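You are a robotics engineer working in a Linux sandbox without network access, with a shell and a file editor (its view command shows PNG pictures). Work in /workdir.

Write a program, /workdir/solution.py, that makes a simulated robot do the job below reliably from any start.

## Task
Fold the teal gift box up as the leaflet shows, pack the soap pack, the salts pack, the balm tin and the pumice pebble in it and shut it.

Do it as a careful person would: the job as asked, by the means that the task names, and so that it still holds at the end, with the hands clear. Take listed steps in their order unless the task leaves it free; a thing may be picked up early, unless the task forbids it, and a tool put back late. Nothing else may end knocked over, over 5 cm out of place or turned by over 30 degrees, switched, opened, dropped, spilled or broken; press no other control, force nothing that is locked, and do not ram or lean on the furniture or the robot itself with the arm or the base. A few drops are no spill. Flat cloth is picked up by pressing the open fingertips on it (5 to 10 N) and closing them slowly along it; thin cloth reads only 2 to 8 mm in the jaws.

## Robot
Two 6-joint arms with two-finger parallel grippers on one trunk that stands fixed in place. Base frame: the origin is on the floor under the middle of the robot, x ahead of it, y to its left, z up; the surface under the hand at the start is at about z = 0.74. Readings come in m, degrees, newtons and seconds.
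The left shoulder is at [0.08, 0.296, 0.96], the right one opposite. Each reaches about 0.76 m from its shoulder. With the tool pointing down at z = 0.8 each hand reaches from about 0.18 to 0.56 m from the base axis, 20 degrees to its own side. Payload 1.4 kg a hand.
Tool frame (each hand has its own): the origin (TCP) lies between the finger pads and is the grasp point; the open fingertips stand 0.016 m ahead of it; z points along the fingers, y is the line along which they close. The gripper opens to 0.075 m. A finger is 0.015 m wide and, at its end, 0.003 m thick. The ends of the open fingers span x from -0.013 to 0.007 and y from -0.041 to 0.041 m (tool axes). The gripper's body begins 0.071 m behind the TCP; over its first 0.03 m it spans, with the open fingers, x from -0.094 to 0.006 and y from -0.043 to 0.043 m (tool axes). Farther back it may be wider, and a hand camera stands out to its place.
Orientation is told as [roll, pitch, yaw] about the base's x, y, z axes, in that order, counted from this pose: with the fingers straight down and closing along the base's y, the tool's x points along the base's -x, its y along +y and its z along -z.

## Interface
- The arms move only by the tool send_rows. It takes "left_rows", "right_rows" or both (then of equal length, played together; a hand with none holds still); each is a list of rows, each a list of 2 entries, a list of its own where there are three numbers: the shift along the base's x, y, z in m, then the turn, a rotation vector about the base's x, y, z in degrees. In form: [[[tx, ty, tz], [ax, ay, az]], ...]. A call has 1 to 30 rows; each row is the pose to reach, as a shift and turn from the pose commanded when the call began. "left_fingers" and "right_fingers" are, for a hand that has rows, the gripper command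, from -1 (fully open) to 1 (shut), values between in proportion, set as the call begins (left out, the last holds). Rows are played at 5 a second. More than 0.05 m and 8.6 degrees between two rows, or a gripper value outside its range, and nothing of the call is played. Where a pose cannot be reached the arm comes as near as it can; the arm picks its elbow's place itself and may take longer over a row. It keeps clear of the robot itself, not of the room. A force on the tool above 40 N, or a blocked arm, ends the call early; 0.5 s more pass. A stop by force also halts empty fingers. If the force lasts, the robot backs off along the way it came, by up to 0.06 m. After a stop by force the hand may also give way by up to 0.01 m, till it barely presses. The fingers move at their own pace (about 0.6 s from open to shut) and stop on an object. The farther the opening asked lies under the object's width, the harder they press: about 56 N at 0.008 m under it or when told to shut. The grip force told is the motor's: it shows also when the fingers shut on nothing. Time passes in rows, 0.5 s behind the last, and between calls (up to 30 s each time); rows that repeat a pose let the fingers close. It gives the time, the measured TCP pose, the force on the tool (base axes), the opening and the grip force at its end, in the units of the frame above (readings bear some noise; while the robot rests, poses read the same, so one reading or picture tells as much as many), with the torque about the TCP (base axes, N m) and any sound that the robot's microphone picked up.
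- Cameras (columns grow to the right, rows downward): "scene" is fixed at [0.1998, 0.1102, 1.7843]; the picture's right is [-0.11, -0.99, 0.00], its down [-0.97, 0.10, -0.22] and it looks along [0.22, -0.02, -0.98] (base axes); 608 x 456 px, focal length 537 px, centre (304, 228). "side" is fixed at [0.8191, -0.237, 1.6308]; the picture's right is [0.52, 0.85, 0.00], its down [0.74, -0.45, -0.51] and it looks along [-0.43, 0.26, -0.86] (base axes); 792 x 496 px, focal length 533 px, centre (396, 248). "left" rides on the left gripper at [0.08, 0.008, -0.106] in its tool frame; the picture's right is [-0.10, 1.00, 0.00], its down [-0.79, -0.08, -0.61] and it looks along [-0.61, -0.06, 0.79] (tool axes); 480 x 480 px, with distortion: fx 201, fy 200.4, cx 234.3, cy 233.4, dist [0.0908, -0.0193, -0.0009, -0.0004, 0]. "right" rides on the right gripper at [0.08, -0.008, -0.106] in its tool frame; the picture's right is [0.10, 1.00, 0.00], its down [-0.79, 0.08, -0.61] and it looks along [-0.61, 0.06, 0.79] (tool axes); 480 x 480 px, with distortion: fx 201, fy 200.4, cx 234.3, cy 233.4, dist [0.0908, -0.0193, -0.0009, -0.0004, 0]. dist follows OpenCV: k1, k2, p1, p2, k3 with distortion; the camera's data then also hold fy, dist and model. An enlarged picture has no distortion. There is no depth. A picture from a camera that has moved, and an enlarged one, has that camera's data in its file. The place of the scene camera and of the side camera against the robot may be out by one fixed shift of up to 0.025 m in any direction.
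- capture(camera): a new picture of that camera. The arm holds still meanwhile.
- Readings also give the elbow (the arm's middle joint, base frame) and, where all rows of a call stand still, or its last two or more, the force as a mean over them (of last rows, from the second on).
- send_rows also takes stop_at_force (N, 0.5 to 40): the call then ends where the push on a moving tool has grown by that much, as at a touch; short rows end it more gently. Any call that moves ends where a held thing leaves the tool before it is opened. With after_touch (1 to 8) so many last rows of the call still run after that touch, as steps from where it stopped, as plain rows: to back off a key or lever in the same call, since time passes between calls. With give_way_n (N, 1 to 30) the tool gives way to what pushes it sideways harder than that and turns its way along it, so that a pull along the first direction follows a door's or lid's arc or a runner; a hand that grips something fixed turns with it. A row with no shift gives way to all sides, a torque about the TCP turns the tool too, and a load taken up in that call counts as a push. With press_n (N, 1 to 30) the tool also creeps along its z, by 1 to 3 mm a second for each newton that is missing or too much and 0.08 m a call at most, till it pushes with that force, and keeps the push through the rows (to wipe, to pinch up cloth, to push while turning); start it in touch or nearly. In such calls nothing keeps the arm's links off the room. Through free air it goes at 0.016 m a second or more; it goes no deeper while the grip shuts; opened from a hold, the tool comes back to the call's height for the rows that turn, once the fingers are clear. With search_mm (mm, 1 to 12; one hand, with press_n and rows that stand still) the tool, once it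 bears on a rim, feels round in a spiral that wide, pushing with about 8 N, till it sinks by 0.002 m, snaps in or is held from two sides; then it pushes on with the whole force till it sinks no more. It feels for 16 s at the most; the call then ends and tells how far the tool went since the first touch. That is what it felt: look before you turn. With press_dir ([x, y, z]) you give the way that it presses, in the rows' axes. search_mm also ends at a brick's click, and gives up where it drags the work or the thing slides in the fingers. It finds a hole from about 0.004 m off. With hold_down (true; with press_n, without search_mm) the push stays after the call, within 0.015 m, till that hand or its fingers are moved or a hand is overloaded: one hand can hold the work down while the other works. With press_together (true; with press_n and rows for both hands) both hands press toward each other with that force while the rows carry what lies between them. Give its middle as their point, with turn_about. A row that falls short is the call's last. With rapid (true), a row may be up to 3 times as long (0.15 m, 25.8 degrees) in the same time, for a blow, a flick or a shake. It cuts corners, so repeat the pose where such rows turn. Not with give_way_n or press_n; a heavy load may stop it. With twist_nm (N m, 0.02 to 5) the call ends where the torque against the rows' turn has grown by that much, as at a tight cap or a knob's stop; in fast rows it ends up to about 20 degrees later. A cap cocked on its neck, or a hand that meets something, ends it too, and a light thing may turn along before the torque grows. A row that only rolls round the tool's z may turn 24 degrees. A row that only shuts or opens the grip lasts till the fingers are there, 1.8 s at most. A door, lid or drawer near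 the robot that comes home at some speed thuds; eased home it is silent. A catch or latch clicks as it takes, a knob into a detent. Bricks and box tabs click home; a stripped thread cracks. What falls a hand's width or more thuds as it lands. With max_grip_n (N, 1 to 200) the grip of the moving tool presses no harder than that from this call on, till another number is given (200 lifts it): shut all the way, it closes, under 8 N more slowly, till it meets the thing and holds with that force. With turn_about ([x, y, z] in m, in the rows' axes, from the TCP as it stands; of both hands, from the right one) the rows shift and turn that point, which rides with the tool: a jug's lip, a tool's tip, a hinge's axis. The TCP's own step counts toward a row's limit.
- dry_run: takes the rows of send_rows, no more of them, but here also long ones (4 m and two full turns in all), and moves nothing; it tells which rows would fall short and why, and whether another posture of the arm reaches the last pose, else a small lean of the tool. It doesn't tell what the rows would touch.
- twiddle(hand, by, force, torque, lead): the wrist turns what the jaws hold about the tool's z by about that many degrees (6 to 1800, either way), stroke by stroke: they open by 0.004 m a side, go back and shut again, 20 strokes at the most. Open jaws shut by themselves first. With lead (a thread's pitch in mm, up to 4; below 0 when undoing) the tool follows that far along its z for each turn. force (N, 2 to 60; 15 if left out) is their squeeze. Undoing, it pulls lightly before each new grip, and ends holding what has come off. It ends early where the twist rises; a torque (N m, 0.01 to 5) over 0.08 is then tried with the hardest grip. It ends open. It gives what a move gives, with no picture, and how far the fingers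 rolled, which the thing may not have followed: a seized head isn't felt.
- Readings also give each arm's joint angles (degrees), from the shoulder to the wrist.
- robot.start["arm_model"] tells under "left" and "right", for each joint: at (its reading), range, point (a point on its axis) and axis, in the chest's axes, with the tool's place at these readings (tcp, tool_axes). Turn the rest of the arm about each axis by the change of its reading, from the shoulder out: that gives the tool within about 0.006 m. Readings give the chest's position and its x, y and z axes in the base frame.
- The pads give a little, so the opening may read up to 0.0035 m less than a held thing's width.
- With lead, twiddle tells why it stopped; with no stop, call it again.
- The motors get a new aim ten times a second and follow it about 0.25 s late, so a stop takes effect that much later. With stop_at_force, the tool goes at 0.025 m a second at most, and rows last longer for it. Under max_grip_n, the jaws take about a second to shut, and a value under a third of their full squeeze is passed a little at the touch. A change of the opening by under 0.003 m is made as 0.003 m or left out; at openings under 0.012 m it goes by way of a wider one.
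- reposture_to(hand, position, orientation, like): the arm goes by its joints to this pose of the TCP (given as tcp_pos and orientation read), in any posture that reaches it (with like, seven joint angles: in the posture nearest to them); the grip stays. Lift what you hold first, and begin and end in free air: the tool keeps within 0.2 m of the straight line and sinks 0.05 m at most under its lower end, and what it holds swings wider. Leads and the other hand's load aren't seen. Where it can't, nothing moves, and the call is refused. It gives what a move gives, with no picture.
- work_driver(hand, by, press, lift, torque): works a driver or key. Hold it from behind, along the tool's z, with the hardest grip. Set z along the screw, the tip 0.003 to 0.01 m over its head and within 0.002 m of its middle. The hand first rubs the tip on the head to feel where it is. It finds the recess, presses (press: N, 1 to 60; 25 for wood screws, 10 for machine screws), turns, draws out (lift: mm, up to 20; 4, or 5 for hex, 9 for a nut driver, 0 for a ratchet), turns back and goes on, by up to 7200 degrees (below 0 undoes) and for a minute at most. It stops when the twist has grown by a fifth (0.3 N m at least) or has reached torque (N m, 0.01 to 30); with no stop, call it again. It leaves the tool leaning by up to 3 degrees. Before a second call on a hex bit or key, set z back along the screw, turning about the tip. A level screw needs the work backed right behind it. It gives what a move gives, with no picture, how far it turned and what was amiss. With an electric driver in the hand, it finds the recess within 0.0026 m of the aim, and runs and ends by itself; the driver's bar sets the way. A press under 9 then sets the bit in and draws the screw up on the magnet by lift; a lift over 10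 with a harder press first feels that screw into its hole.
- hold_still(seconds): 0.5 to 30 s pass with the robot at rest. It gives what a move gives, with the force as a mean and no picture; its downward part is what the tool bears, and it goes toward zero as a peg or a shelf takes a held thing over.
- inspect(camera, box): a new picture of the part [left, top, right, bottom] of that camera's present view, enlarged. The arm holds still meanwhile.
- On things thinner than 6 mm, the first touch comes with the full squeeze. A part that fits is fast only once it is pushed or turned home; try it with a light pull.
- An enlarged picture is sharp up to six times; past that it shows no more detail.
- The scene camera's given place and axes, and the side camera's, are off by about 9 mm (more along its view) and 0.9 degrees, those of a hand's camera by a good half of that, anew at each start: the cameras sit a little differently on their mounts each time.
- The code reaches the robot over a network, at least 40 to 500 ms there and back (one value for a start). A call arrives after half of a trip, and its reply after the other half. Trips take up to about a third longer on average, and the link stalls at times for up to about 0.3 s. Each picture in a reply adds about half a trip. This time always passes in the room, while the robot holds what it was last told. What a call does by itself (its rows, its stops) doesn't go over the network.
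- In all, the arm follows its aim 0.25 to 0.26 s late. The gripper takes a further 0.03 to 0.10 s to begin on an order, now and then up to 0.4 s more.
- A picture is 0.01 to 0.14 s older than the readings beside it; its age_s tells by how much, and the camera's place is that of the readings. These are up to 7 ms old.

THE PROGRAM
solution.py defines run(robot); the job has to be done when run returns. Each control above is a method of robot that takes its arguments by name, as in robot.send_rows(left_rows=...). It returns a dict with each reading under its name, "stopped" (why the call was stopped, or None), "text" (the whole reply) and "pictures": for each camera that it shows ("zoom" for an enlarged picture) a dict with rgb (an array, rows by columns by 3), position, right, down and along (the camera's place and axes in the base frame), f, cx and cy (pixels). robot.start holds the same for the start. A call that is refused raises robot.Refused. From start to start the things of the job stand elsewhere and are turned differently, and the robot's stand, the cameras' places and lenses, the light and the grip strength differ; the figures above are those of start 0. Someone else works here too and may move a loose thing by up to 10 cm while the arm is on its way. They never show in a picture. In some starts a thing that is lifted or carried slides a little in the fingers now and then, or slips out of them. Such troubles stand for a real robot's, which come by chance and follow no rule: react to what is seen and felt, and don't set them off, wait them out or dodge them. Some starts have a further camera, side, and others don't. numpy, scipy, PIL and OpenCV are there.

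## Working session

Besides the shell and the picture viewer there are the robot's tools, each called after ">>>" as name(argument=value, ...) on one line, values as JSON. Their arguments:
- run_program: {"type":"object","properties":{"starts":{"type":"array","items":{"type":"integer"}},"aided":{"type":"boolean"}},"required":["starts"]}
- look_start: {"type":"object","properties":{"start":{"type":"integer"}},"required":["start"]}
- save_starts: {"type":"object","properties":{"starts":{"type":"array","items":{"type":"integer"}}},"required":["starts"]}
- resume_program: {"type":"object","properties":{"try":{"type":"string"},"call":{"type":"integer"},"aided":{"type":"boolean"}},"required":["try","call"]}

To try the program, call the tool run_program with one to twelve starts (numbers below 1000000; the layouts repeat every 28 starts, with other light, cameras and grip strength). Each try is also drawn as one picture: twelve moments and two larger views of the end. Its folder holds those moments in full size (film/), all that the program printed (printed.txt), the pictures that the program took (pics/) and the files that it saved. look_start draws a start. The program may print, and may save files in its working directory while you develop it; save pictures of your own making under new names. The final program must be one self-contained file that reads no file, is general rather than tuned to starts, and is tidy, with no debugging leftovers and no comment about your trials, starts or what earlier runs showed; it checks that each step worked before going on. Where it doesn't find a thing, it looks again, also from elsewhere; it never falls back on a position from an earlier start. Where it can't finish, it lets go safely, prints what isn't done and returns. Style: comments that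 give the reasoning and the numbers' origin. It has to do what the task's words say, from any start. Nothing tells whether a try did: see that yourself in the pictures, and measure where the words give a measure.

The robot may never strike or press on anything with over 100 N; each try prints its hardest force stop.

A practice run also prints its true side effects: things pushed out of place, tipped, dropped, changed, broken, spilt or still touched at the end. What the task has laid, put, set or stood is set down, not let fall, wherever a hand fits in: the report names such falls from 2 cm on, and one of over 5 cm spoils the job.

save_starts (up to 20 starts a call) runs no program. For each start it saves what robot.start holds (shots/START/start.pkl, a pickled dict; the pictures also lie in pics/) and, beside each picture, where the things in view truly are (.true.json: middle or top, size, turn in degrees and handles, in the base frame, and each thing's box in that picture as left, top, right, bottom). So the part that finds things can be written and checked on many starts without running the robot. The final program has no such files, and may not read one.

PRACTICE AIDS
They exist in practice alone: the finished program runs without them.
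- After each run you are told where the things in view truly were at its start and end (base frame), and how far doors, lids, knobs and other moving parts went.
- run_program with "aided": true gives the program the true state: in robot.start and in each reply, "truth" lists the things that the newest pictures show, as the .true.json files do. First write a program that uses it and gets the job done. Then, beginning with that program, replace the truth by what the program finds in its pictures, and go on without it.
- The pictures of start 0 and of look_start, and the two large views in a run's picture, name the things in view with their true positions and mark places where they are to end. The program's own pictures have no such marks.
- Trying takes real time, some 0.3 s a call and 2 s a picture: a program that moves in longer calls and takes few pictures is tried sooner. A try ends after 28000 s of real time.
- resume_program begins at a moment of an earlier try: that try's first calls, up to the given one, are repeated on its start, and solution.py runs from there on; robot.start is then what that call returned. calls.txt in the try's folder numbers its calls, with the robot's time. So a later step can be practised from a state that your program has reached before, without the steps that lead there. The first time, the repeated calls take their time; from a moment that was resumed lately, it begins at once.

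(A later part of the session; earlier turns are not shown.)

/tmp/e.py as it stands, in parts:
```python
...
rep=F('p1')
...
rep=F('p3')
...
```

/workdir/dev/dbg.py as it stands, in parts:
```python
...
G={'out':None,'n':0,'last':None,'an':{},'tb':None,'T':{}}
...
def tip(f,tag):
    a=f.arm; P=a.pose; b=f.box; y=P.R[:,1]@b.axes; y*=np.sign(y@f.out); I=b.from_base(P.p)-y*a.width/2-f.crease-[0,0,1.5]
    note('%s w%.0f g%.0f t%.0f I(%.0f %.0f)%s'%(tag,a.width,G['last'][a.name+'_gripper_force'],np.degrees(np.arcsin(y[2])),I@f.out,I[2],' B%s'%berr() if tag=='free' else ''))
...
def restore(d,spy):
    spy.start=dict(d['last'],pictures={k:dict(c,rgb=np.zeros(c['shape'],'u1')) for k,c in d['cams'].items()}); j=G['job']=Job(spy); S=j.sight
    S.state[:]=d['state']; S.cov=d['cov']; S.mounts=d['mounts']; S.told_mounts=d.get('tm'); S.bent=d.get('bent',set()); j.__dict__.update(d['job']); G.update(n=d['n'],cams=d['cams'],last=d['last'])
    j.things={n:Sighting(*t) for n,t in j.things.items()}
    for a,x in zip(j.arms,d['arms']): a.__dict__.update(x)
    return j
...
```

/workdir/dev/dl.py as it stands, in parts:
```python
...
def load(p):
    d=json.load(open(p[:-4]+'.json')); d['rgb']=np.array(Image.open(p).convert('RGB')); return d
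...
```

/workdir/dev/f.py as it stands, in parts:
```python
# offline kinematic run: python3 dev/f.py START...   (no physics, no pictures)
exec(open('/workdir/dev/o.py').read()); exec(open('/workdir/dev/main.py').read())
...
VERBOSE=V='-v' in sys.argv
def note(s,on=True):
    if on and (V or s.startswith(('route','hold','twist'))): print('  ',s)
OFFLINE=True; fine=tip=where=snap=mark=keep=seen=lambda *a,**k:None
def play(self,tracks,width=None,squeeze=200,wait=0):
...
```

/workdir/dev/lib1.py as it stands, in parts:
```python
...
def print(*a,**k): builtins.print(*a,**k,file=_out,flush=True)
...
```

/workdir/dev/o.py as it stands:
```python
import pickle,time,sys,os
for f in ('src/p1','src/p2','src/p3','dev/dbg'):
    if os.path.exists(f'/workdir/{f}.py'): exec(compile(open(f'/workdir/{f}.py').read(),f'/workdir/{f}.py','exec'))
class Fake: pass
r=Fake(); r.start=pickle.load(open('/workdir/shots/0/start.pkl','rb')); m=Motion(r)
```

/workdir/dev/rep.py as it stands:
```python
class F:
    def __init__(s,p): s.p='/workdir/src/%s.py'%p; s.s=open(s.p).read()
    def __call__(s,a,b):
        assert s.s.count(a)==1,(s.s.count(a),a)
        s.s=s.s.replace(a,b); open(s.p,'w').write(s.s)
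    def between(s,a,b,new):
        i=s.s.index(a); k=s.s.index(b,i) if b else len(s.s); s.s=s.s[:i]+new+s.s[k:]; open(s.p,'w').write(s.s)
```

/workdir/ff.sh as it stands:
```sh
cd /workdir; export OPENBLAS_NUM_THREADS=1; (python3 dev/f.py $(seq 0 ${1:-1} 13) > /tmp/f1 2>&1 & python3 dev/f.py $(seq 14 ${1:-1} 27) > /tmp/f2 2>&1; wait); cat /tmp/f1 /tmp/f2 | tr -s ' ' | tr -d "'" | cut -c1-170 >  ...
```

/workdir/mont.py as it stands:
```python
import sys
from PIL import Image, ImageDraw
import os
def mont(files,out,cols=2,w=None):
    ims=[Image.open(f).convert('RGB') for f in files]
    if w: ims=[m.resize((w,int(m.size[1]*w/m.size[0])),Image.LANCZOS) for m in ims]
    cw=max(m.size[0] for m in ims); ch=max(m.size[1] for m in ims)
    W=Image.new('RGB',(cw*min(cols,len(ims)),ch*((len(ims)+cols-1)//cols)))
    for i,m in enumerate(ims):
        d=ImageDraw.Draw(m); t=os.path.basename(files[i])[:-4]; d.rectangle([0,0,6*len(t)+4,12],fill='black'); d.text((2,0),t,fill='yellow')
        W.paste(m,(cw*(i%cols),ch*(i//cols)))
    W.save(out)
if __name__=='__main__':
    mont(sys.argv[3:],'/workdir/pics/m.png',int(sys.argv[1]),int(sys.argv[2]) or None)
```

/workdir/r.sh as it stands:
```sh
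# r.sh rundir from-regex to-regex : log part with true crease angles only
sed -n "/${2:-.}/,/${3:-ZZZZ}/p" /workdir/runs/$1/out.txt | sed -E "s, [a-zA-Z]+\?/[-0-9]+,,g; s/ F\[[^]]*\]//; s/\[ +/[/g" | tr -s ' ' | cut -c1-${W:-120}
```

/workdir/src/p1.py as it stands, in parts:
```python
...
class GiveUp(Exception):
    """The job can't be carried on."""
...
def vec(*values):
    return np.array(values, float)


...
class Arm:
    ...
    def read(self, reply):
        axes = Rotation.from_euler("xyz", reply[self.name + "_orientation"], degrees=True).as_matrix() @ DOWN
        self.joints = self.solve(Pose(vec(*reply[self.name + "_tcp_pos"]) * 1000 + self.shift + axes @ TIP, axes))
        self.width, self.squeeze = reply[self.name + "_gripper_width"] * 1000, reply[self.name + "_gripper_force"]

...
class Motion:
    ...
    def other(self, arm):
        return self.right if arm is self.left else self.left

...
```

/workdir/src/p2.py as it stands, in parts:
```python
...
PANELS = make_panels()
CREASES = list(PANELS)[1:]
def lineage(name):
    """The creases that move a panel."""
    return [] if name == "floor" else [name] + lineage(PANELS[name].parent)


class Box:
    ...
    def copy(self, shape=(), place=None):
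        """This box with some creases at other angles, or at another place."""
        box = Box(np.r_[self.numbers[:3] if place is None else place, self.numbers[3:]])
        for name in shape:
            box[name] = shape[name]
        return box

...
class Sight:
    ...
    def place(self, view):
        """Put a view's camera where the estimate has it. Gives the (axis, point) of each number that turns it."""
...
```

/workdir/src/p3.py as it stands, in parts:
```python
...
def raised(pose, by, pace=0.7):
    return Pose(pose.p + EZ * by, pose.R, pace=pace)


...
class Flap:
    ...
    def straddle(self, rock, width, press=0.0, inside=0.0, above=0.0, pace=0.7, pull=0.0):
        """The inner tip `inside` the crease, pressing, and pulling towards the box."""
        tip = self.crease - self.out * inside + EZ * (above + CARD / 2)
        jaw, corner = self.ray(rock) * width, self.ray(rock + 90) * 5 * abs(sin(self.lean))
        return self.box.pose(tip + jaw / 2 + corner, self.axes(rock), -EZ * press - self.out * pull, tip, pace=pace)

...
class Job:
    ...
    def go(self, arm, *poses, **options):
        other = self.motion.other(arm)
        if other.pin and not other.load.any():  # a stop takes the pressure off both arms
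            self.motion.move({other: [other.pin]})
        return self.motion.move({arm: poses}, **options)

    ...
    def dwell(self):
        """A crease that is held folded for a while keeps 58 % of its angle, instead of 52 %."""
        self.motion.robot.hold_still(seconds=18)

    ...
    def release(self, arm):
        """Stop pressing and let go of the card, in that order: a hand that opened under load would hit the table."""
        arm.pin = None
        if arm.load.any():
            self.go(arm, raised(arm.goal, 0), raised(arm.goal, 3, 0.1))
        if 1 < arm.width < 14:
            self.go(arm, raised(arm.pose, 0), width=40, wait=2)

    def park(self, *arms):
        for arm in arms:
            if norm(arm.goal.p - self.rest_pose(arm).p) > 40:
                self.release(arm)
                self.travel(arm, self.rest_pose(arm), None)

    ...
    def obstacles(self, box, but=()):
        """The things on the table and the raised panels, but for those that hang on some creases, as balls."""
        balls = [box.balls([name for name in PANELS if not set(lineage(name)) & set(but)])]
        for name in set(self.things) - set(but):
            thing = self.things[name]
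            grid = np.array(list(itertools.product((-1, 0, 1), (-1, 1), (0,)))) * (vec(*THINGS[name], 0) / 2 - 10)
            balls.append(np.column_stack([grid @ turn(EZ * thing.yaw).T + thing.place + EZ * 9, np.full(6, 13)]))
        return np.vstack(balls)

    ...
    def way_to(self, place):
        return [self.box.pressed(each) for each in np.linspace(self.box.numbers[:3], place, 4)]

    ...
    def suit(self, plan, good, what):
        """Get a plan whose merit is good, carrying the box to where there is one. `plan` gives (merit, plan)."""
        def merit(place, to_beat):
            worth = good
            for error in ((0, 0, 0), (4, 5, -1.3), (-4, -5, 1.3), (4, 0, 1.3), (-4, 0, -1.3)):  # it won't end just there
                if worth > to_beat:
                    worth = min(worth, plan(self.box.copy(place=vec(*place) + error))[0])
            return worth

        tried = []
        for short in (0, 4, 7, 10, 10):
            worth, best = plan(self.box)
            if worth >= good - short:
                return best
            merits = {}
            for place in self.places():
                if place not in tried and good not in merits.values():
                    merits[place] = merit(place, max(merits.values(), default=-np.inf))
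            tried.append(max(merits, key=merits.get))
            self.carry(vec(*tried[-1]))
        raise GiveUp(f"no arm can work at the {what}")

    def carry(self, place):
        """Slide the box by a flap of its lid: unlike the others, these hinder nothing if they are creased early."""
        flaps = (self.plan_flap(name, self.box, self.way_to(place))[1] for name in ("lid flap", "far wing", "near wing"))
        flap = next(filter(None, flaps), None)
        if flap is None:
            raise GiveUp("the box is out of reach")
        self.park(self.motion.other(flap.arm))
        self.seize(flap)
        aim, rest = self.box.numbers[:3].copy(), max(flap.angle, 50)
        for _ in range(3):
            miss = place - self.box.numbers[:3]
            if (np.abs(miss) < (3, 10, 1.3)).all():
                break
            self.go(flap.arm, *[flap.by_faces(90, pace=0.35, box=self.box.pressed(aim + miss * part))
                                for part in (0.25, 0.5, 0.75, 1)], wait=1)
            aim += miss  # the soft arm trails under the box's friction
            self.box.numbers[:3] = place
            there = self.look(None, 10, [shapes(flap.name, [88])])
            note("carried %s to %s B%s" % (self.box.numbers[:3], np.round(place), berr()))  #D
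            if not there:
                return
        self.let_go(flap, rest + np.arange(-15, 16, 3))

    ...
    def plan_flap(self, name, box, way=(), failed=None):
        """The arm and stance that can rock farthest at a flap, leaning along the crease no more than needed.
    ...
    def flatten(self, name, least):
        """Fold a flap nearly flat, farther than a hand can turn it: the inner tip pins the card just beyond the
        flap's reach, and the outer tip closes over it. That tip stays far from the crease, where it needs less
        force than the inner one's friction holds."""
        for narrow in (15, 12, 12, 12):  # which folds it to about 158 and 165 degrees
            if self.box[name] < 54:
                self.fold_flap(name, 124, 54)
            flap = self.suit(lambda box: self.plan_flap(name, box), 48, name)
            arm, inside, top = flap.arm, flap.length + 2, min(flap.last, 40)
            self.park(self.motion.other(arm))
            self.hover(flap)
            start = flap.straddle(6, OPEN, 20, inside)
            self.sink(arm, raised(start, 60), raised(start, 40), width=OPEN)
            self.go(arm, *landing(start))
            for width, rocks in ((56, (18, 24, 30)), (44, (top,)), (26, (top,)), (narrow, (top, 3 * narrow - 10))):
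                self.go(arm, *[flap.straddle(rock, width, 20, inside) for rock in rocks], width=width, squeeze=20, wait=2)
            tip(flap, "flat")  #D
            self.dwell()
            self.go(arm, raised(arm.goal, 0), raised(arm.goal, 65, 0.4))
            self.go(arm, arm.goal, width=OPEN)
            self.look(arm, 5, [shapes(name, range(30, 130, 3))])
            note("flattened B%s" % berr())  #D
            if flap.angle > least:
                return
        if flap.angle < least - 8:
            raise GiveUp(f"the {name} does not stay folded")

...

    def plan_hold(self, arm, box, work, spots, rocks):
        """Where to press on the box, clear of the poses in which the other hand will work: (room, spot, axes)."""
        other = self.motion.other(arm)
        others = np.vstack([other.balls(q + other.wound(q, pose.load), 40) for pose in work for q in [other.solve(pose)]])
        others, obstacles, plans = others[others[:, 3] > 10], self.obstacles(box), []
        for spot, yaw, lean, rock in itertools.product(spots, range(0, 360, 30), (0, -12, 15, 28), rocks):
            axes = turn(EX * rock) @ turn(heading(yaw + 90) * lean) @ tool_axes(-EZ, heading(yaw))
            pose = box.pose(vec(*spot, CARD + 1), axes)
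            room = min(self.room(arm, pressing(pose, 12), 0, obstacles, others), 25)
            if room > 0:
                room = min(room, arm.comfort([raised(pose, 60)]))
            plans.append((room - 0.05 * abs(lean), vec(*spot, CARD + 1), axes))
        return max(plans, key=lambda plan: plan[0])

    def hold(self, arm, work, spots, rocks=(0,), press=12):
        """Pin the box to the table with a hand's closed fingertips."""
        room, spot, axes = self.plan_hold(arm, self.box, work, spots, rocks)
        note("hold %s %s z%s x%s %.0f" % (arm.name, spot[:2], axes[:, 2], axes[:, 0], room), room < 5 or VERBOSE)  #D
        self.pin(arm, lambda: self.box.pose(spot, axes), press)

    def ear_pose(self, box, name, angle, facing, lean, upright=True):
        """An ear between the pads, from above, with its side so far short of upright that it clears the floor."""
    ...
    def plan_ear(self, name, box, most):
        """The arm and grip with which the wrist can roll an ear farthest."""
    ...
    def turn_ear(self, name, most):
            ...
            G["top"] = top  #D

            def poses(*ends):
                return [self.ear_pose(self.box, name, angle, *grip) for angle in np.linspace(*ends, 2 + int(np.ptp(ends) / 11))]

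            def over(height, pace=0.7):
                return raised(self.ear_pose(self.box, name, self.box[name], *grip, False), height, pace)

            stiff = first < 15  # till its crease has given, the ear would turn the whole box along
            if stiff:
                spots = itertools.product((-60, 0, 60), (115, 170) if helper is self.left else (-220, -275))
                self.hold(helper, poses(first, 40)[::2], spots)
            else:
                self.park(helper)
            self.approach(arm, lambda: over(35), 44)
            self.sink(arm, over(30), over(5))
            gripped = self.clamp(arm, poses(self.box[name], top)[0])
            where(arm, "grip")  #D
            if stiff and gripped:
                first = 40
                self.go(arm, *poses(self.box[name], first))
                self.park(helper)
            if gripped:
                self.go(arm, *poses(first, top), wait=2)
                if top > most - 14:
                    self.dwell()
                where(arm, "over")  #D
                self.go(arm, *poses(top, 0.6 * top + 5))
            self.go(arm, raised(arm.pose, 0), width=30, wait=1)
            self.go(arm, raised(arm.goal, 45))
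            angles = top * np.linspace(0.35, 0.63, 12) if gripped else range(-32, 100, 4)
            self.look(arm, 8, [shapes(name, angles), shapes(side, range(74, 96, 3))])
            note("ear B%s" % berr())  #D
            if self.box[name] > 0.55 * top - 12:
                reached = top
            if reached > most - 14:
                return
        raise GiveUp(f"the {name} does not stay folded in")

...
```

View /workdir/runs/095_start47/film.png

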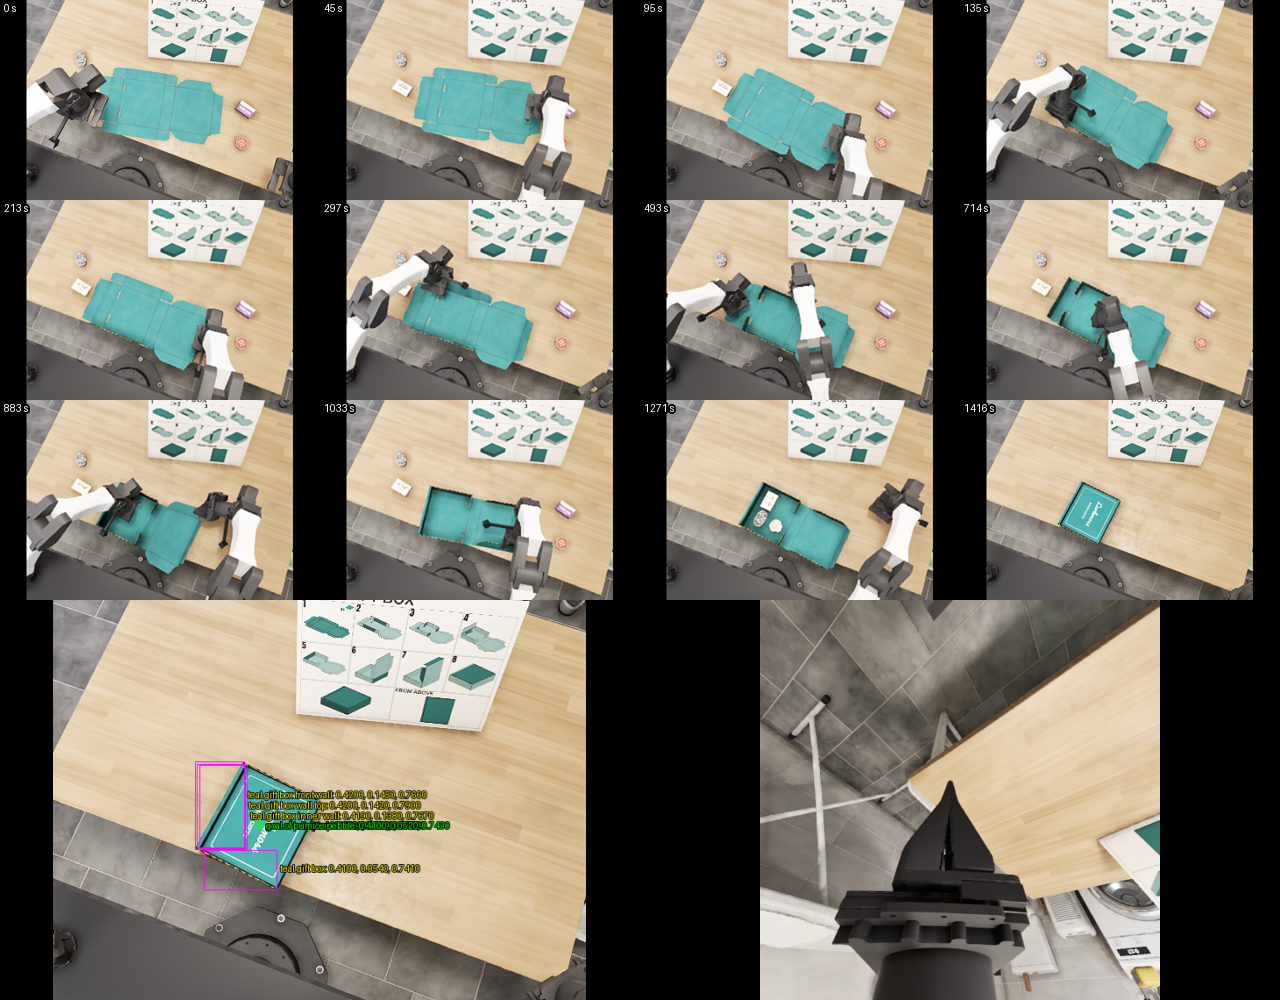

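```bash
cd /workdir && ./r.sh 095_start37 'MARK e' 'MARK f' | sed -E 's/ (fs|ns|lf|[fn][fb]e)[-0-9]+\/[-0-9]+//g' | grep -vE '^[0-9]+ (up|grasp|free)|flap lid' | cut -c1-90 | head -60; sed -n '/MARK f/,/MARK g/p' runs/095_start47/out.txt | grep -E 'press|click' | cut -c1-100; grep -h '^[0-9]* edge' runs/095_start37/out.txt
```

```text
MARK e 221 T528 [390. 25. -6.]
231 carried [408. 48.3 -5.6] to [406. 50. -6.] B[1 1 1]
244 carried [410.8 50.3 -0.8] to [406. 50. 0.] B[0 1 1]
246 carried [408.6 49.3 -0.3] to [406. 50. 0.] B[0 1 0] 
259 carried [407.1 46.2 -13.4] to [406. 50. -13.] B[1 1 0]
272 carried [395. 48.1 -6.8] to [392. 50. -6.] B[1 0 1]
274 carried [392.5 48.2 -6.3] to [392. 50. -6.] B[0 1 0] 
287 carried [406.4 83.3 -6. ] to [406. 85. -6.] B[1 1 0]
SETBACK 291 crease the inner wall no arm can work at the inner wall
301 carried [412. 51.7 -7. ] to [406. 50. -6.] B[1 0 0]
303 carried [410.3 51.5 -6.5] to [406. 50. -6.] B[1 1 1] 
305 carried [406.2 50. -5.7] to [406. 50. -6.] B[1 1 1] 
318 carried [412.6 49. -1.1] to [406. 50. 0.] B[0 1 0]
320 carried [408.2 48.7 -0.3] to [406. 50. 0.] B[1 0 0]
333 carried [408.9 46.7 -13.7] to [406. 50. -13.] B[0 1 1]
346 carried [397.8 46.1 -7. ] to [392. 50. -6.] B[1 1 0]
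348 carried [393.3 48.9 -6.2] to [392. 50. -6.] B[1 1 0]
361 carried [410.6 81.2 -6. ] to [406. 85. -6.] B[0 1 0]
363 carried [410. 86.6 -6.6] to [406. 85. -6.] B[1 1 1] 
365 carried [410. 86.7 -6.6] to [406. 85. -6.] B[0 1 1] 
SETBACK 369 crease the inner wall no arm can work at the inner wall
379 carried [413. 53.8 -7. ] to [406. 50. -6.] B[1 1 0]
381 carried [409.1 50.1 -6.3] to [406. 50. -6.] B[1 1 0] 
383 carried [406.5 49.1 -6.1] to [406. 50. -6.] B[0 1 0] 
396 carried [411.5 48.4 -1.1] to [406. 50. 0.] B[1 1 0]
398 carried [409.9 48.2 -0.6] to [406. 50. 0.] B[1 1 1]
400 carried [405.7 49.5 0.2] to [406. 50. 0.] B[0 2 1] 
413 carried [407.4 49.1 -13.5] to [406. 50. -13.] B[1 1 0]
426 carried [399.3 51.5 -7.2] to [392. 50. -6.] B[1 1 0]
428 carried [393.6 50.1 -6.1] to [392. 50. -6.] B[0 1 0] 
441 carried [402.6 83.8 -5.6] to [406. 85. -6.] B[0 1 1]
443 carried [406.8 85.9 -6. ] to [406. 85. -6.] B[0 1 0]
SETBACK 447 crease the inner wall no arm can work at the inner wall
457 carried [409.5 51.6 -6.9] to [406. 50. -6.] B[1 1 1]
459 carried [408.1 50.6 -5.8] to [406. 50. -6.] B[1 1 1] 
464 flap inner wall left c[0. 146.5] f[-1. -0.] lean -12 0..55
469 pinch -4.6 slid 6 w60 g6 t0 I(-13 -0)
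470 rock w46 g9 t50 I(-7 0) wt10/0 iw47/0
475 flap inner wall left c[-22. 146.5] f[-1. -0.] lean -12 0..55 iw22/24
480 pinch -1.5 slid 2 w57 g4 t-2 I(-15 -0)
481 rock w38 g10 t51 I(-5 2) wt3/0 iw77/23
492 over w2 g60 t54 I(-21 2) wt30/0 iw114/42
MARK f 497 T1367 [410. 55. -5.]
303 press 15 l p[-54  84  53] e[1 3 2] w0.0 g43 F[-1  4 16] B[-2 -1 -1] wt59/0 iw120/70
304 press 22 l p[-55  83  50] e[ 0  2 -1] w0.0 g43 F[-1  3 22] B[-2 -1 -1] wt71/0 iw109/70
  >> 305 heard: click, click
305 press 27 l p[-58  84  47] e[-3  3 -4] w0.0 g43 F[-2  2 25] B[-2 -1 -1] wt81/0 iw99/70 fs89/86 ns
306 press 32 l p[-61  85  44] e[-6  3 -7] w0.0 g43 F[-1  3 28] B[-2 -1 -1] 
307 press 37 l p[-61  84  43] e[-6  3 -8] w0.0 g43 F[ 0  1 32] B[-2 -1 -1] wt82/0 iw98/70
12 edge 257.0 B[2 1 0] 
```

```bash
cd /workdir && cat > dev/w3.py <<'EOF'
exec(open('/workdir/dev/o.py').read())
j=restore(pickle.load(open('runs/095_start37/mark_e.pkl','rb')),Fake())
print({n:(t.place.round(),round(t.score,2)) for n,t in j.things.items()},{n:round(j.box[n]) for n in CREASES},j.left.offset,j.left.shift)
for pl in ((406,50,-6),(408,48.3,-5.6),(408.6,49,0),(410,86,-6.6),(392,48,-6),(390,25,-6)):
    print(pl,[round(j.plan_flap('inner wall',j.box.copy(d,place=vec(*pl)))[0]) for d in ({},{'near front ear':80},{'far front ear':80},{'near side':80},{'far side':80},{'far side':92},{'near side':92})])
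EOF
python3 dev/w3.py;  ./r.sh 095_start37 'MARK d' '^464' | grep -oE '^[0-9]+|(fs|ns|[fn]fe)[-0-9]+/[-0-9]+' | tr '\n' ' ' | sed -E 's/([0-9]+ )+([0-9]+ [fn])/\1\2/g' | sed -E 's/( [0-9]+)+( [0-9]+ [fn])/\2/g' | cut -c1-900
```

```text
{'salts pack': (array([ 538., -380.,  740.]), np.float64(0.85)), 'balm tin': (array([ 398., -340.,  740.]), np.float64(0.76)), 'pumice pebble': (array([578., 388., 740.]), np.float64(0.73)), 'soap pack': (array([356., 396., 740.]), np.float64(0.69))} {'front wall': 0, 'wall top': 0, 'inner wall': 0, 'back wall': 0, 'lid': 0, 'lid flap': 51, 'far side': 82, 'far front ear': 90, 'far back ear': 91, 'far wing': 0, 'near side': 86, 'near front ear': 84, 'near back ear': 91, 'near wing': 0} [ 0.4  0.5  0.8 -1.5 -1.6  1.2] [-1.7  1.5  3.7]
(406, 50, -6) [41, 41, 58, 53, 41, 56, 41]
(408, 48.3, -5.6) [41, 41, 58, 53, 41, 56, 41]
(408.6, 49, 0) [41, 41, 57, 53, 41, 56, 41]
(410, 86, -6.6) [41, 41, 60, 53, 41, 56, 41]
(392, 48, -6) [41, 41, 60, 53, 41, 56, 41]
(390, 25, -6) [41, 41, 58, 53, 41, 56, 41]
183 192 fs87/82 nfe81/85 197 ns85/85 202 fs81/82 nfe81/202 211 ns85/86 216 ffe87/222 228 fs81/82 ns85/257 259 nfe80/291 292 ffe86/88 nfe80/83 298 fs81/331 333 nfe79/365 369 nfe79/82 370 ffe86/88 376 fs80/411 413 nfe79/441 443 ns85/86 447 ns85/85 nfe79/82 448 ffe86/88 454 fs80/463 464 ffe86/87 nfe79/82 
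```

```bash
cd /workdir && python3 - <<'EOF'
exec(open('/workdir/dev/rep.py').read()); rep=F('p3')
rep('''        for short in (0, 4, 7, 10, 10):
''','''        for short in (0, 4, 7, 10, 20):
''')
rep('''            tried.append(max(merits, key=merits.get))
''','''            tried.append(max(merits, key=merits.get))
            if worth >= max(merits[tried[-1]], good - 20):  # it is poor, but will do, and no place is better
                return best
''')
EOF
grep -n "def balls" -A14 src/p2.py; X='s/ (fs|ns|[fn][fb]e|fw|wt|iw)[-0-9]+\/[-0-9]+//g'; ./r.sh 095_start49 '^41[0-9]' 'MARK k' | sed -E "$X" | cut -c1-100; echo;  ./r.sh 095_start39 '^40[0-9]' 'MARK j' | sed -E "$X" | cut -c1-100
```

```text
132:    def balls(self, names=PANELS):
133-        """The outlines of some panels where they stand above the table."""
134-        points = self.outlines(names)
135-        points = np.vstack([points[points[:, 2] > TABLE + 8], [0, 0, 0]])  # never empty
136-        return np.column_stack([points, np.full(len(points), CARD)])
137-
138-    def edges(self, eye, names=PANELS):
139-        """Points where a face that is seen from the eye ends in a cut edge: places, directions, ways out, panels."""
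140-        frames = self.frames()
141-        parts = []
142-        for name in names:
143-            panel, (axes, shift) = PANELS[name], frames[name]
144-            points, out = panel.edge @ axes.T + shift, panel.edge_out @ axes.T
145-            points = points + np.sign((eye - points) @ axes[:, 2:]) * axes[:, 2] * CARD / 2
146-            parts.append((points, cross(out, axes[:, 2]), out, np.full(len(points), name, object)))
412 up w15 g6 t-1 I(-11 12) nW49/26
413 grasp w2 g56 t-3 I(-17 25) nW86/26
414 over w2 g56 t31 I(-26 16) nW121/26
419 free B[7 1 0] bw8/7 nW64/64
 >> 427 row 4 (right): 54 N 
 >> 428 row 4 (right): 50 N 
 >> 429 row 4 (right): 49 N 
429 flat w16 g1 t35 I(-52 1) bw7/8 nW128/64
434 LOST 0.15 bw9/8 l-3/0 nW70/64
437 flattened B[6 2 0] nW70/69
437 flap lid flap right c[40. -312.6] f[-1. 0.] lean 12 0..40 
443 up w13 g2 t-0 I(1 3) bw8/7 lf73/49 fW92/94
444 grasp w2 g46 t-0 I(-0 12) lf88/49
446 carried [431.1 44.8 -1.6] to [420. 50. 0.] B[6 3 1] lf86/89
448 carried [425. 50.5 -0.9] to [420. 50. 0.] B[6 3 1] lf86/88
450 carried [423.1 51.2 -0.7] to [420. 50. 0.] B[6 3 1] lf86/89
454 free B[7 2 0] bw9/8 lf49/50
 >> 462 row 3 (right): 40 N 
463 flat w11 g0 t26 I(-38 -3) lf49/49 nW167/70
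468 flattened B[7 2 0] lf49/50 nW100/101
MARK j 468 T1065 [420. 64. 7.]
468 flap lid flap right c[0. -312.6] f[-1. 0.] lean 0 0..30 
 >> 474 row 3 (right): 40 N 
474 up w23 g1 t-0 I(0 4) lf55/50 nW100/101
475 grasp w2 g56 t0 I(-0 14) lf88/50
476 over w2 g56 t29 I(-10 2) lf119/50
481 free B[6 2 0] lf64/63
MARK k 481 T1086 [418. 63. 7.]

401 pinch -1.5 slid 3 w54 g9 t4 I(-11 -5) nW11/6
402 rock w39 g4 t39 I(-8 -6) nW46/6
 >> 403 row 3 (right): lost
409 pinch -1.5 slid 1 w55 g7 t4 I(-14 -7) bw6/1 nW22/16
 >> 410 row 13 (right): blocked
410 rock w36 g0 t38 I(-7 -0) nW35/16
414 flap near wing right c[-97. -260.] f[0. 1.] lean 0 0..34 nW30/30
420 up w15 g5 t-0 I(-6 10) bw6/4 nW55/30
421 weak 50 r p[-89 -258 24] e[8 2 5] w6.3 g12 B[22 9 1] nW74/30
422 weak 200 r p[-89 -258 24] e[8 2 5] w6.3 g12 B[22 9 1] 
423 grasp w2 g54 t-1 I(-9 21) nW88/30
 >> 424 row 13 (right): blocked
424 over w2 g54 t28 I(-33 15) nW118/30
429 free B[8 4 0] bw7/6 nW65/66
429 flap lid flap right c[-40. -312.6] f[-1. 0.] lean 0 0..60 
435 up w13 g2 t-1 I(-2 4) lf71/49
436 weak 50 r p[-41 -311 18] e[-1 2 -1] w2.4 g19 B[8 4 0] lf86/49
437 weak 200 r p[-41 -311 18] e[-1 2 -1] w2.4 g19 B[8 5 0] 
438 grasp w2 g54 t-1 I(-4 16) 
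440 carried [417.7 50.9 0.4] to [420. 50. 0.] B[5 5 2] bw8/5 lf86/88
444 free B[6 4 1] bw7/6 lf48/48
453 flat w14 g0 t35 I(-34 -6) nW156/66
458 flattened B[6 5 1] bw8/7 nW94/95
MARK j 458 T1090 [413. 64. 9.]
```

```bash
cd /workdir && X='s/ (lf|fw|wt|iw)[-0-9]+\/[-0-9]+//g'; ./r.sh 095_start53 'MARK c' 'MARK d' | sed -E "$X" | grep -vE '^[0-9]+ (up|grasp|free)|flap lid' | cut -c1-110; echo;  ./r.sh 095_start41 'MARK d' 'MARK e' | sed -E "$X" | grep -vE '^[0-9]+ (up|grasp|free|pinch)'| cut -c1-100;  grep -h '^[0-9]* edge' runs/095_start41/out.txt
```

```text
MARK c 130 T302 [392. 14. 3.]
130 ear far front ear left [1, 0] top 146 
139 grip l p[119 130 35] e[5 -1 3] w0.0 g38 B[-3 -3 0] fs80/90 ffe-12/-16
143 ear B[-3 -3 0] fs79/81 ffe-12/-13
143 ear far front ear left [1, 0] top 146 
153 grip l p[118 128 35] e[6 -3 4] w1.5 g55 B[-3 -4 0] fs84/81
158 over l p[80 46 39] e[2 -6 6] w1.5 g55 B[55 -32 29] fs87/81 ffe117/-12 fbe-14/-15 ns86/87 nfe-9/4
163 LOST 0.05 ffe65/-12
166 ear B[-2 -3 0] nbe-10/6
166 ear far front ear left [1, 0] top 146 
171 grip l p[62 103 36] e[1 0 3] w1.9 g55 B[-2 1 0] fs90/88 ffe70/70 fbe-14/16 ns86/82 nfe-9/2
173 over l p[76 49 35] e[-2 -2 2] w1.9 g55 B[-2 1 0] fs93/88 ffe143/70
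178 ear B[-3 -4 0] fs89/90 ffe86/90 ns86/83
178 ear near front ear left [1, 0] top 108 
188 grip l p[-105 134 34] e[-2 2 2] w1.5 g55 B[-3 -4 0] ns83/79 nbe-10/2
192 over l p[-58 71 39] e[4 -4 3] w1.5 g55 B[-21 -41 -16] fs89/90 ffe85/89 fbe-14/15 nfe87/2
197 ear B[-2 -4 0] ffe85/88 ns86/86 nfe44/46
197 ear near front ear left [-1, 0] top 146 
203 grip l p[-82 107 38] e[0 -1 4] w1.5 g55 B[-3 -4 0] ffe85/90 fbe-14/14 nfe47/47
205 over l p[-86 63 39] e[1 -1 6] w1.9 g55 B[-7 -7 -3] ns84/86 nfe143/47
210 ear B[-4 -4 0] ffe85/92 ns85/85 nfe85/93
MARK d 210 T527 [432. -54. 12.]

MARK d 149 T366 [405. 128. 34.]
150 flap near wing right c[-97. -260.] f[-0. -1.] lean 12 0..20
157 rock w30 g0 t17 I(-15 -1) fs88/89
165 rock w30 g0 t18 I(-15 -4) fs88/89
173 rock w49 g8 t20 I(-15 -4) nW31/2
181 rock w48 g8 t20 I(-12 -4) nW39/12
189 rock w49 g6 t19 I(-15 -3) nW45/17
197 rock w43 g6 t20 I(-10 -3) nW47/20
205 rock w45 g5 t20 I(-10 -2) nW47/21
213 rock w47 g7 t19 I(-13 -3) nW46/18
221 rock w46 g6 t19 I(-13 -4) nW50/22
229 rock w46 g7 t19 I(-14 -3) nW52/23
238 weak 50 r p[-91 -261 27] e[6 -1 8] w5.9 g19 B[19 7 0] nW68/25
241 carried [422.1 81.5 -12.3] to [406. 85. -13.] B[5 -3 -1] fs88/88 ns84/86 nfe87/92 nW85/88
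243 carried [411.6 79.6 -14.3] to [406. 85. -13.] B[4 -3 -1] 
245 carried [410.4 80.6 -14.2] to [406. 85. -13.] B[5 -3 0] 
249 ear far back ear right [1, 0] top 157 
259 grip r p[113 -129 36] e[0 2 4] w1.9 g52 B[4 -3 0] ffe87/91
264 over r p[88 -52 38] e[3 -4 6] w1.9 g52 B[6 -3 0] fbe158/-13 ns84/86
269 ear B[5 -3 0] fbe95/92
269 ear near back ear left [-1, 0] top 157 
279 grip l p[-106 -118 36] e[-1 1 4] w1.9 g52 B[6 -2 -1] nW48/49
284 over l p[-92 -61 37] e[1 0 4] w1.9 g52 B[7 -2 0] ffe87/91 nbe156/-1
289 ear B[5 -2 0] fs88/89 ns84/85 nbe94/93
MARK e 289 T674 [417. 81. -13.]
12 edge 206.0 B[ 6 -1  0] 
```

```bash
cd /workdir && for d in runs/089_* runs/090_* runs/095_*; do echo -n "${d#runs/}: "; grep -E '^[0-9]+ over [lr] p' $d/out.txt | sed -E 's/.*over ([lr]).*B\[ *[-0-9]+ +[-0-9]+ +([-0-9]+)\].*/\1\2/' | tr '\n' ' '; echo; done | sed 's/_start/_/' | paste - - - 
cat > dev/w3.py <<'EOF'
exec(open('/workdir/dev/o.py').read())
import glob
for d in sorted(glob.glob('runs/09[05]_*/mark_a.pkl')+glob.glob('runs/089_*/mark_a.pkl'))+['runs/095_start41/mark_d.pkl']:
    try: j=restore(pickle.load(open(d,'rb')),Fake())
    except Exception as e: continue
    o=[]
    for n in('lid flap','far wing','near wing'):
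        w,f=j.plan_flap(n,j.box,j.way_to(vec(406,50,-6))); o.append((round(w),f.arm.name[0],f.last) if f else None)
    if not o[0] or o[0][0]<48: print(d[5:16],j.box.numbers[:3].round(),j.edge,o)
EOF
python3 dev/w3.py
```

```text
089_30: l0 l-11 r0 l-1 	089_32: l1 l-2 r-2 r0 l1 	089_34: 
089_36: l-1 l-3 r-2 l0 	089_38: l0 l-7 r-1 l0 	089_40: l3 l-3 r1 l4 
089_43: l0 l-3 r0 l-1 	089_48: l0 l-5 r0 l2 	090_29: l-1 l-3 r-2 l-1 l1 
090_31: l0 l-4 r0 l3 	090_33: l0 l-2 r-1 l0 	090_34: l0 l-5 r0 l5 
090_39: l2 l-7 r1 l4 	090_43: l0 l-6 r0 l0 	090_45: l2 l-3 r-2 l-3 l2 
090_46: l1 l-8 r1 l1 	090_47: l1 l-3 r-8 l2 	090_49: l0 l-2 r0 l2 
090_51: l1 l-5 r0 l-1 	090_53: l0 	095_35: l0 l-2 r0 l0 
095_37: l1 l-10 r0 l2 	095_39: l2 l-12 r1 l2 	095_41: l0 l-1 l-1 r0 l0 
095_42: l0 l-4 r0 l2 	095_43: l0 l-5 r0 l0 	095_44: l1 l-1 r0 l2 
095_47: l1 l-6 r-1 l-1 	095_48: l0 l-4 r0 l2 	095_49: l1 l-6 r0 l1 
095_50: l0 l-6 l-1 r-2 r0 l0 	095_53: l29 l0 l-16 l-3 r-5 l0 	
```

```bash
cd /workdir && sed -i 's/except Exception as e: continue/except Exception as e: print(d,e); continue/; s/if not o\[0\] or o\[0\]\[0\]<48:/if not o[0] or o[0][0]<55 or "41" in d:/' dev/w3.py; python3 dev/w3.py | cut -c1-150; ./r.sh 095_start41 'MARK a' 'MARK d' | grep -E 'flap|MARK|ear [fn]' | cut -c1-80; python3 mont.py 3 500 runs/095_start53/v1{51,63,66}.jpg 2>&1 | tail -1; ls runs/095_start53 | grep -E 'v1[3-7]' | tr '\n' ' '
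```

```text
089_start43 [519.  95.  17.] 317.0 [(50, 'r', 60), None, (4, 'r', 0)]
090_start43 [519.  95.  17.] 317.0 [(50, 'r', 60), None, (4, 'r', 0)]
095_start41 [377. 116.  39.] 206.0 [(52, 'r', 60), None, (30, 'r', 20)]
095_start43 [518.  95.  17.] 317.0 [(50, 'r', 60), None, (4, 'r', 0)]
095_start41 [405. 128.  34.] 206.0 [(48, 'r', 60), None, (25, 'r', 20)]
MARK a 18 T32 [377. 116. 39.]
18 flap near side left c[-101.5 0. ] f[0. 1.] lean 0 0..60 
37 flap near side left c[-101.5 0. ] f[0. 1.] lean 0 0..58 ns25/25
48 flap near side left c[-101.5 0. ] f[0. 1.] lean 0 0..58 
MARK b 64 T134 [407. 140. 36.]
64 flap far side left c[101.5 0. ] f[-0. 1.] lean 0 0..60 
83 flap far side left c[101.5 0. ] f[-0. 1.] lean 0 0..58 fs34/34
MARK c 97 T215 [403. 133. 36.]
97 ear far front ear left [1, 0] top 146 
117 ear near front ear left [1, 15] top 107 
136 ear near front ear left [-1, 0] top 146 
MARK d 149 T366 [405. 128. 34.]
FileNotFoundError: [Errno 2] No such file or directory: 'runs/095_start53/v166.jpg'
v130.jpg v133.jpg v137.jpg v143.jpg v147.jpg v151.jpg v163.jpg v169.jpg v178.jpg 
```

```bash
cd /workdir && python3 - <<'EOF'
exec(open('/workdir/dev/rep.py').read()); rep=F('p3')
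rep('''        flaps = (self.plan_flap(name, self.box, self.way_to(place))[1] for name in ("lid flap", "far wing", "near wing"))
        flap = next(filter(None, flaps), None)
        if flap is None:
            raise GiveUp("the box is out of reach")
''','''        halfway = (place + self.box.numbers[:3]) / 2  # if one grip can't take it all the way
        for name, place in itertools.product(("lid flap", "far wing", "near wing"), (place, halfway)):
            flap = self.plan_flap(name, self.box, self.way_to(place))[1]
            if flap:
                break
        else:
            raise GiveUp("the box is out of reach")
''')
rep('''            stiff = first < 15  # till its crease has given, the ear would turn the whole box along
            if stiff:
                spots = itertools.product((-60, 0, 60), (115, 170) if helper is self.left else (-220, -275))
                self.hold(helper, poses(first, 40)[::2], spots)
''','''            # A new crease would turn the whole box along. It is pinned throughout, or till the hands get too near.
            pinned = top
            if first < 15:
                spots = list(itertools.product((-60, 0, 60), (115, 170) if helper is self.left else (-220, -275)))
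                if self.plan_hold(helper, self.box, poses(first, top)[::-2], spots)[0] < 15:
                    pinned = 40
                note("pinned to %d" % pinned)  #D
                self.hold(helper, poses(first, pinned)[::2], spots)
''')
rep('''            if stiff and gripped:
                first = 40
                self.go(arm, *poses(self.box[name], first))
                self.park(helper)
            if gripped:
                self.go(arm, *poses(first, top), wait=2)
''','''            if gripped:
                self.go(arm, *poses(self.box[name], pinned))
                if pinned < top:
                    self.park(helper)
                self.go(arm, *poses(pinned, top), wait=2)
''')
rep('''            self.go(arm, raised(arm.goal, 45))
            angles = top''','''            self.go(arm, raised(arm.goal, 45))
            self.release(helper)
            angles = top''')
rep('def plan_hold(self, arm, box, work, spots, rocks):','def plan_hold(self, arm, box, work, spots, rocks=(0,)):')
rep('''                self.go(arm, *[flap.straddle(rock, width, 20, inside) for rock in rocks], width=width, squeeze=20, wait=2)
            tip(flap, "flat")  #D
            self.dwell()
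''','''                poses = [flap.straddle(rock, width, 20, inside) for rock in rocks]
                if not self.go(arm, *poses, width=width, squeeze=20, wait=2):
                    break
            tip(flap, "flat")  #D
            self.dwell()
''')
rep('''        """The things on the table and the raised panels, but for those that hang on some creases, as balls."""
        balls = [box.balls([name for name in PANELS if not set(lineage(name)) & set(but)])]
''','''        """The things on the table and the raised panels, but for those that hang on some creases, as balls."""
        panels = [name for name in PANELS if not set(lineage(name)) & set(but)]
        ears = [name for name in panels if name.endswith(" ear")]  # they give way to a hand that brushes them
        balls = [box.balls([name for name in panels if name not in ears]), box.balls(["floor", *ears]) - [0, 0, 0, 4]]
''')
s=open('dev/f.py').read()
s=s.replace("('route','hold','twist')","('route','hold')").replace("def note(s,on=True):\n","def note(s,on=True):\n    if s.startswith('pinned'): G['cs']+=' p'+s[10:]\n")
open('dev/f.py','w').write(s)
EOF
sed -n 1,131p src/p2.py; ./ff.sh 3
```

```text
# --------------------------------------------------------------------------------------------- the blank

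class Panel:
    """A stiff piece of the blank: its outline when flat, and the crease by which it hangs on its parent."""

    def __init__(self, parent, crease, out, outline):
        self.parent = parent
        self.crease, self.out = vec(*crease, CARD / 2), vec(*out, 0)
        self.axis = cross(self.out, EZ)  # folding up turns about this
        corners = np.array([vec(*corner, CARD / 2) for corner in outline])
        if cross(corners, np.roll(corners, -1, 0))[:, 2].sum() < 0:
            corners = corners[::-1]
        sides = np.roll(corners, -1, 0) - corners
        self.corners, self.normals = corners, unit(cross(sides, EZ))
        self.length = ((corners - self.crease) @ self.out).max()
        # Points every 7 mm along the outline, with the way out of the panel at each.
        counts = (norm(sides) / 7).astype(int) + 1
        self.ring = np.vstack([a + d * (np.arange(n)[:, None] / n) for a, d, n in zip(corners, sides, counts)])
        self.edge = (self.ring + np.roll(self.ring, -1, 0)) / 2
        self.edge_out = np.repeat(self.normals, counts, 0)

    def covers(self, points, margin=0.0):
        return (points @ self.normals.T - (self.corners * self.normals).sum(1)).max(-1) < margin


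def make_panels():
    """The blank's pattern, measured in enlarged pictures. Parents come before their children."""
    def strip(y0, x0, y1, x1):
        return [(-x0, y0), (x0, y0), (x1, y1), (-x1, y1)]

    panels = {"floor": Panel(None, (0, 0), (0, 1), strip(-91.5, 101.5, 91.5, 101.5))}
    for name, parent, y0, x0, y1, x1 in (("front wall", "floor", 91.5, 103.5, 139.5, 103.5),
                                         ("wall top", "front wall", 139.5, 99, 146.5, 99),
                                         ("inner wall", "wall top", 146.5, 99, 191, 96),
                                         ("back wall", "floor", -91.5, 102, -139.5, 102),
                                         ("lid", "back wall", -139.5, 97, -312.6, 97),
                                         ("lid flap", "lid", -312.6, 91.3, -352.4, 79.6)):
        panels[name] = Panel(parent, (0, y0), (0, np.sign(y0)), strip(y0, x0, y1, x1))
    for end, s in (("far", 1), ("near", -1)):
        for name, parent, crease, out, outline in (
                ("side", "floor", (101.5, 0), (s, 0), [(101.5, -88.2), (149.5, -88.2), (149.5, 88.2), (101.5, 88.2)]),
                ("front ear", end + " side", (126, 88.2), (0, 1),
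                 [(105, 88.2), (148, 88.2), (148, 128), (137.5, 146.8), (105, 146.8)]),
                ("back ear", end + " side", (126, -88.2), (0, -1),
                 [(105, -88.2), (148, -88.2), (148, -124), (137.5, -142.7), (105, -142.7)]),
                ("wing", "lid", (97, -240), (s, 0),
                 [(97, -145.5), (108, -149), (124, -167), (136.3, -190), (136.3, -291), (97, -305.5)])):
            panels[f"{end} {name}"] = Panel(parent, (s * crease[0], crease[1]), out, [(s * x, y) for x, y in outline])
    for name, panel in panels.items():
        # Only cut edges show well: leave out the creases, and the stretches where the tabs stand out.
        keep = np.ones(len(panel.edge), bool)
        for other_name, other in panels.items():
            if other.parent == name or panel.parent == other_name:
                keep &= ~other.covers(panel.edge + panel.edge_out)
        keep &= (panel.edge[:, 1] < 190) | (np.abs(np.abs(panel.edge[:, 0]) - 56) > 19)
        panel.edge, panel.edge_out = panel.edge[keep], panel.edge_out[keep]
    return panels


PANELS = make_panels()
CREASES = list(PANELS)[1:]


def lineage(name):
    """The creases that move a panel."""
    return [] if name == "floor" else [name] + lineage(PANELS[name].parent)


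class Box:
    """The box's place (x, y, yaw) and crease angles, as a view on a vector of numbers."""

    SIZE = 3 + len(CREASES)

    def __init__(self, numbers):
        self.numbers = numbers

    def __getitem__(self, crease):
        return self.numbers[3 + CREASES.index(crease)]

    def __setitem__(self, crease, angle):
        self.numbers[3 + CREASES.index(crease)] = angle

    @property
    def origin(self):
        return vec(*self.numbers[:2], TABLE)

    @property
    def axes(self):
        return turn(EZ * self.numbers[2])

    def to_base(self, points):
        return points @ self.axes.T + self.origin

    def from_base(self, points):
        return (points - self.origin) @ self.axes

    def pose(self, p, axes, force=np.zeros(3), at=None, torque=np.zeros(3), pace=0.7):
        """A waypoint given in the box frame; the force acts at the point `at`, else between the fingertips."""
        torque = torque if at is None else torque + cross(at - p, force) / 1000
        return Pose(self.to_base(p), self.axes @ axes, np.r_[self.axes @ force, self.axes @ torque], pace)

    def copy(self, shape=(), place=None):
        """This box with some creases at other angles, or at another place."""
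        box = Box(np.r_[self.numbers[:3] if place is None else place, self.numbers[3:]])
        for name in shape:
            box[name] = shape[name]
        return box

    def pressed(self, place=None):
        """This box as it is under a hand that works on the lid: with the lid down on the table."""
        return self.copy({"back wall": 0, "lid": 0}, place)

    def on(self, name, p, axes):
        """A pose that rides on a panel, given in the flat pattern."""
        fold, shift = self.frames()[name]
        return Pose(fold @ p + shift, fold @ axes)

    def frames(self):
        """For each panel, the turn and shift that take its flat pattern into the base frame."""
        frames = {"floor": (self.axes, self.origin)}
        for name in CREASES:
            panel = PANELS[name]
            axes, shift = frames[panel.parent]
            fold = turn(panel.axis * self[name])
            frames[name] = axes @ fold, shift + axes @ (panel.crease - fold @ panel.crease)
        return frames

    def outlines(self, names=PANELS):
        frames = self.frames()
        return np.vstack([PANELS[name].ring[::2] @ frames[name][0].T + frames[name][1] for name in names])

0 ok 202 [420. 85. -6.] T706 front wall[420 85 -6] R[420 85 -6]
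3 ok 220.0 [406. 50. -6.] T744 far side[406 50 0] front wall[406 50 -6] R[406 50 -6]
6 ok 270 [420. 85. -6.] T733 far side[406 85 0] front wall[420 85 -6] R[420 85 -6]
9 ok 294.0 [434. 50. -6.] T785 near side[406 50 -13] far side[406 50 0] front wall[406 50 -6] R[406 50 -6] near wing[434 50 -6]
12 ok 305.0 [420. 50. 0.] T771 near side[420 15 -13] far side[392 50 -6] front wall[406 50 -6] R[406 50 -6] near wing[420 50 0]
14 ok 267 [406. 50. -6.] T758 near side[406 -20 -6] far side[392 -20 0] front wall[406 50 -6] R[406 50 -6]
17 ok 270.0 [406. 85. -6.] T710 far side[406 85 -6] R[406 85 -6]
20 ok 299.0 [462. 50. -13.] T752 far side[406 50 0] front wall[406 50 -6] R[406 50 -6] near wing[462 50 -13]
23 ok 255.0 [406. 50. -6.] T766 near side[406 50 -13] far side[406 50 0] front wall[406 50 -6] R[406 50 -6]
26 ok 266.0 [406. 50. -6.] T749 near side[406 50 -6] far side[406 50 0] front wall[406 50 -6] R[406 50 -6]
      4  !! [fold_wing:931, flatten:641] 
      2  !! [fold_wing:931, flatten:646] 
      2  !! [fold_wing:931, flatten:645] 
      2  !! [fold_flap:612, seize:582, pry:553, hover:544, approach:314, travel:248] 
      1  !! [pack_all:1181, pack:1137, bring:1115] 
```

```bash
cd /workdir && cat > dev/w3.py <<'EOF'
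exec(open('/workdir/dev/o.py').read())
import glob
for d in sorted(glob.glob('runs/095_*')):
    print(d[5:],end=' ')
    for mk,names,most in(('c',('far front ear','near front ear'),146),('d',('far back ear','near back ear'),157)):
        j=restore(pickle.load(open(d+'/mark_%s.pkl'%mk,'rb')),Fake())
        for name in names:
            top,arm,*grip=j.plan_ear(name,j.box,most)[1]; helper=j.motion.other(arm)
            P=lambda *e:[j.ear_pose(j.box,name,a,*grip) for a in np.linspace(*e,2+int(np.ptp(e)/11))]
            spots=list(itertools.product((-60,0,60),(115,170) if helper is j.left else(-220,-275)))
            print('%s%d:%d/%d'%(arm.name[0],top,j.plan_hold(helper,j.box,P(j.box[name],top)[::-2],spots)[0],j.plan_hold(helper,j.box,P(j.box[name],40)[::-2],spots)[0]),end='  ')
            j.box[name]=88
    print()
EOF
python3 dev/w3.py
```

```text
095_start35 l0:25/25  l146:25/25  r157:25/25  l157:25/25  
095_start37 l146:25/25  l146:25/25  r157:25/25  l157:25/25  
095_start39 l146:25/25  l146:25/25  r157:25/25  l157:25/25  
095_start41 l146:24/24  l106:24/24  l43:24/24  r157:25/25  
095_start42 l146:25/25  l146:25/25  r157:25/25  r24:25/25  
095_start43 l146:25/25  l146:25/25  r0:25/25  r157:25/25  
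095_start44 l146:25/25  l146:25/25  r157:25/25  l157:25/25  
095_start47 l146:25/25  l146:25/25  r157:25/25  l157:25/25  
095_start48 l146:25/25  l146:25/25  r157:25/25  l157:25/25  
095_start49 l146:25/25  l146:25/25  r157:25/25  l157:25/25  
095_start50 l146:25/25  l106:25/25  r126:25/25  r157:25/25  
095_start53 l146:25/25  l146:25/25  r157:25/25  r157:25/25  
```

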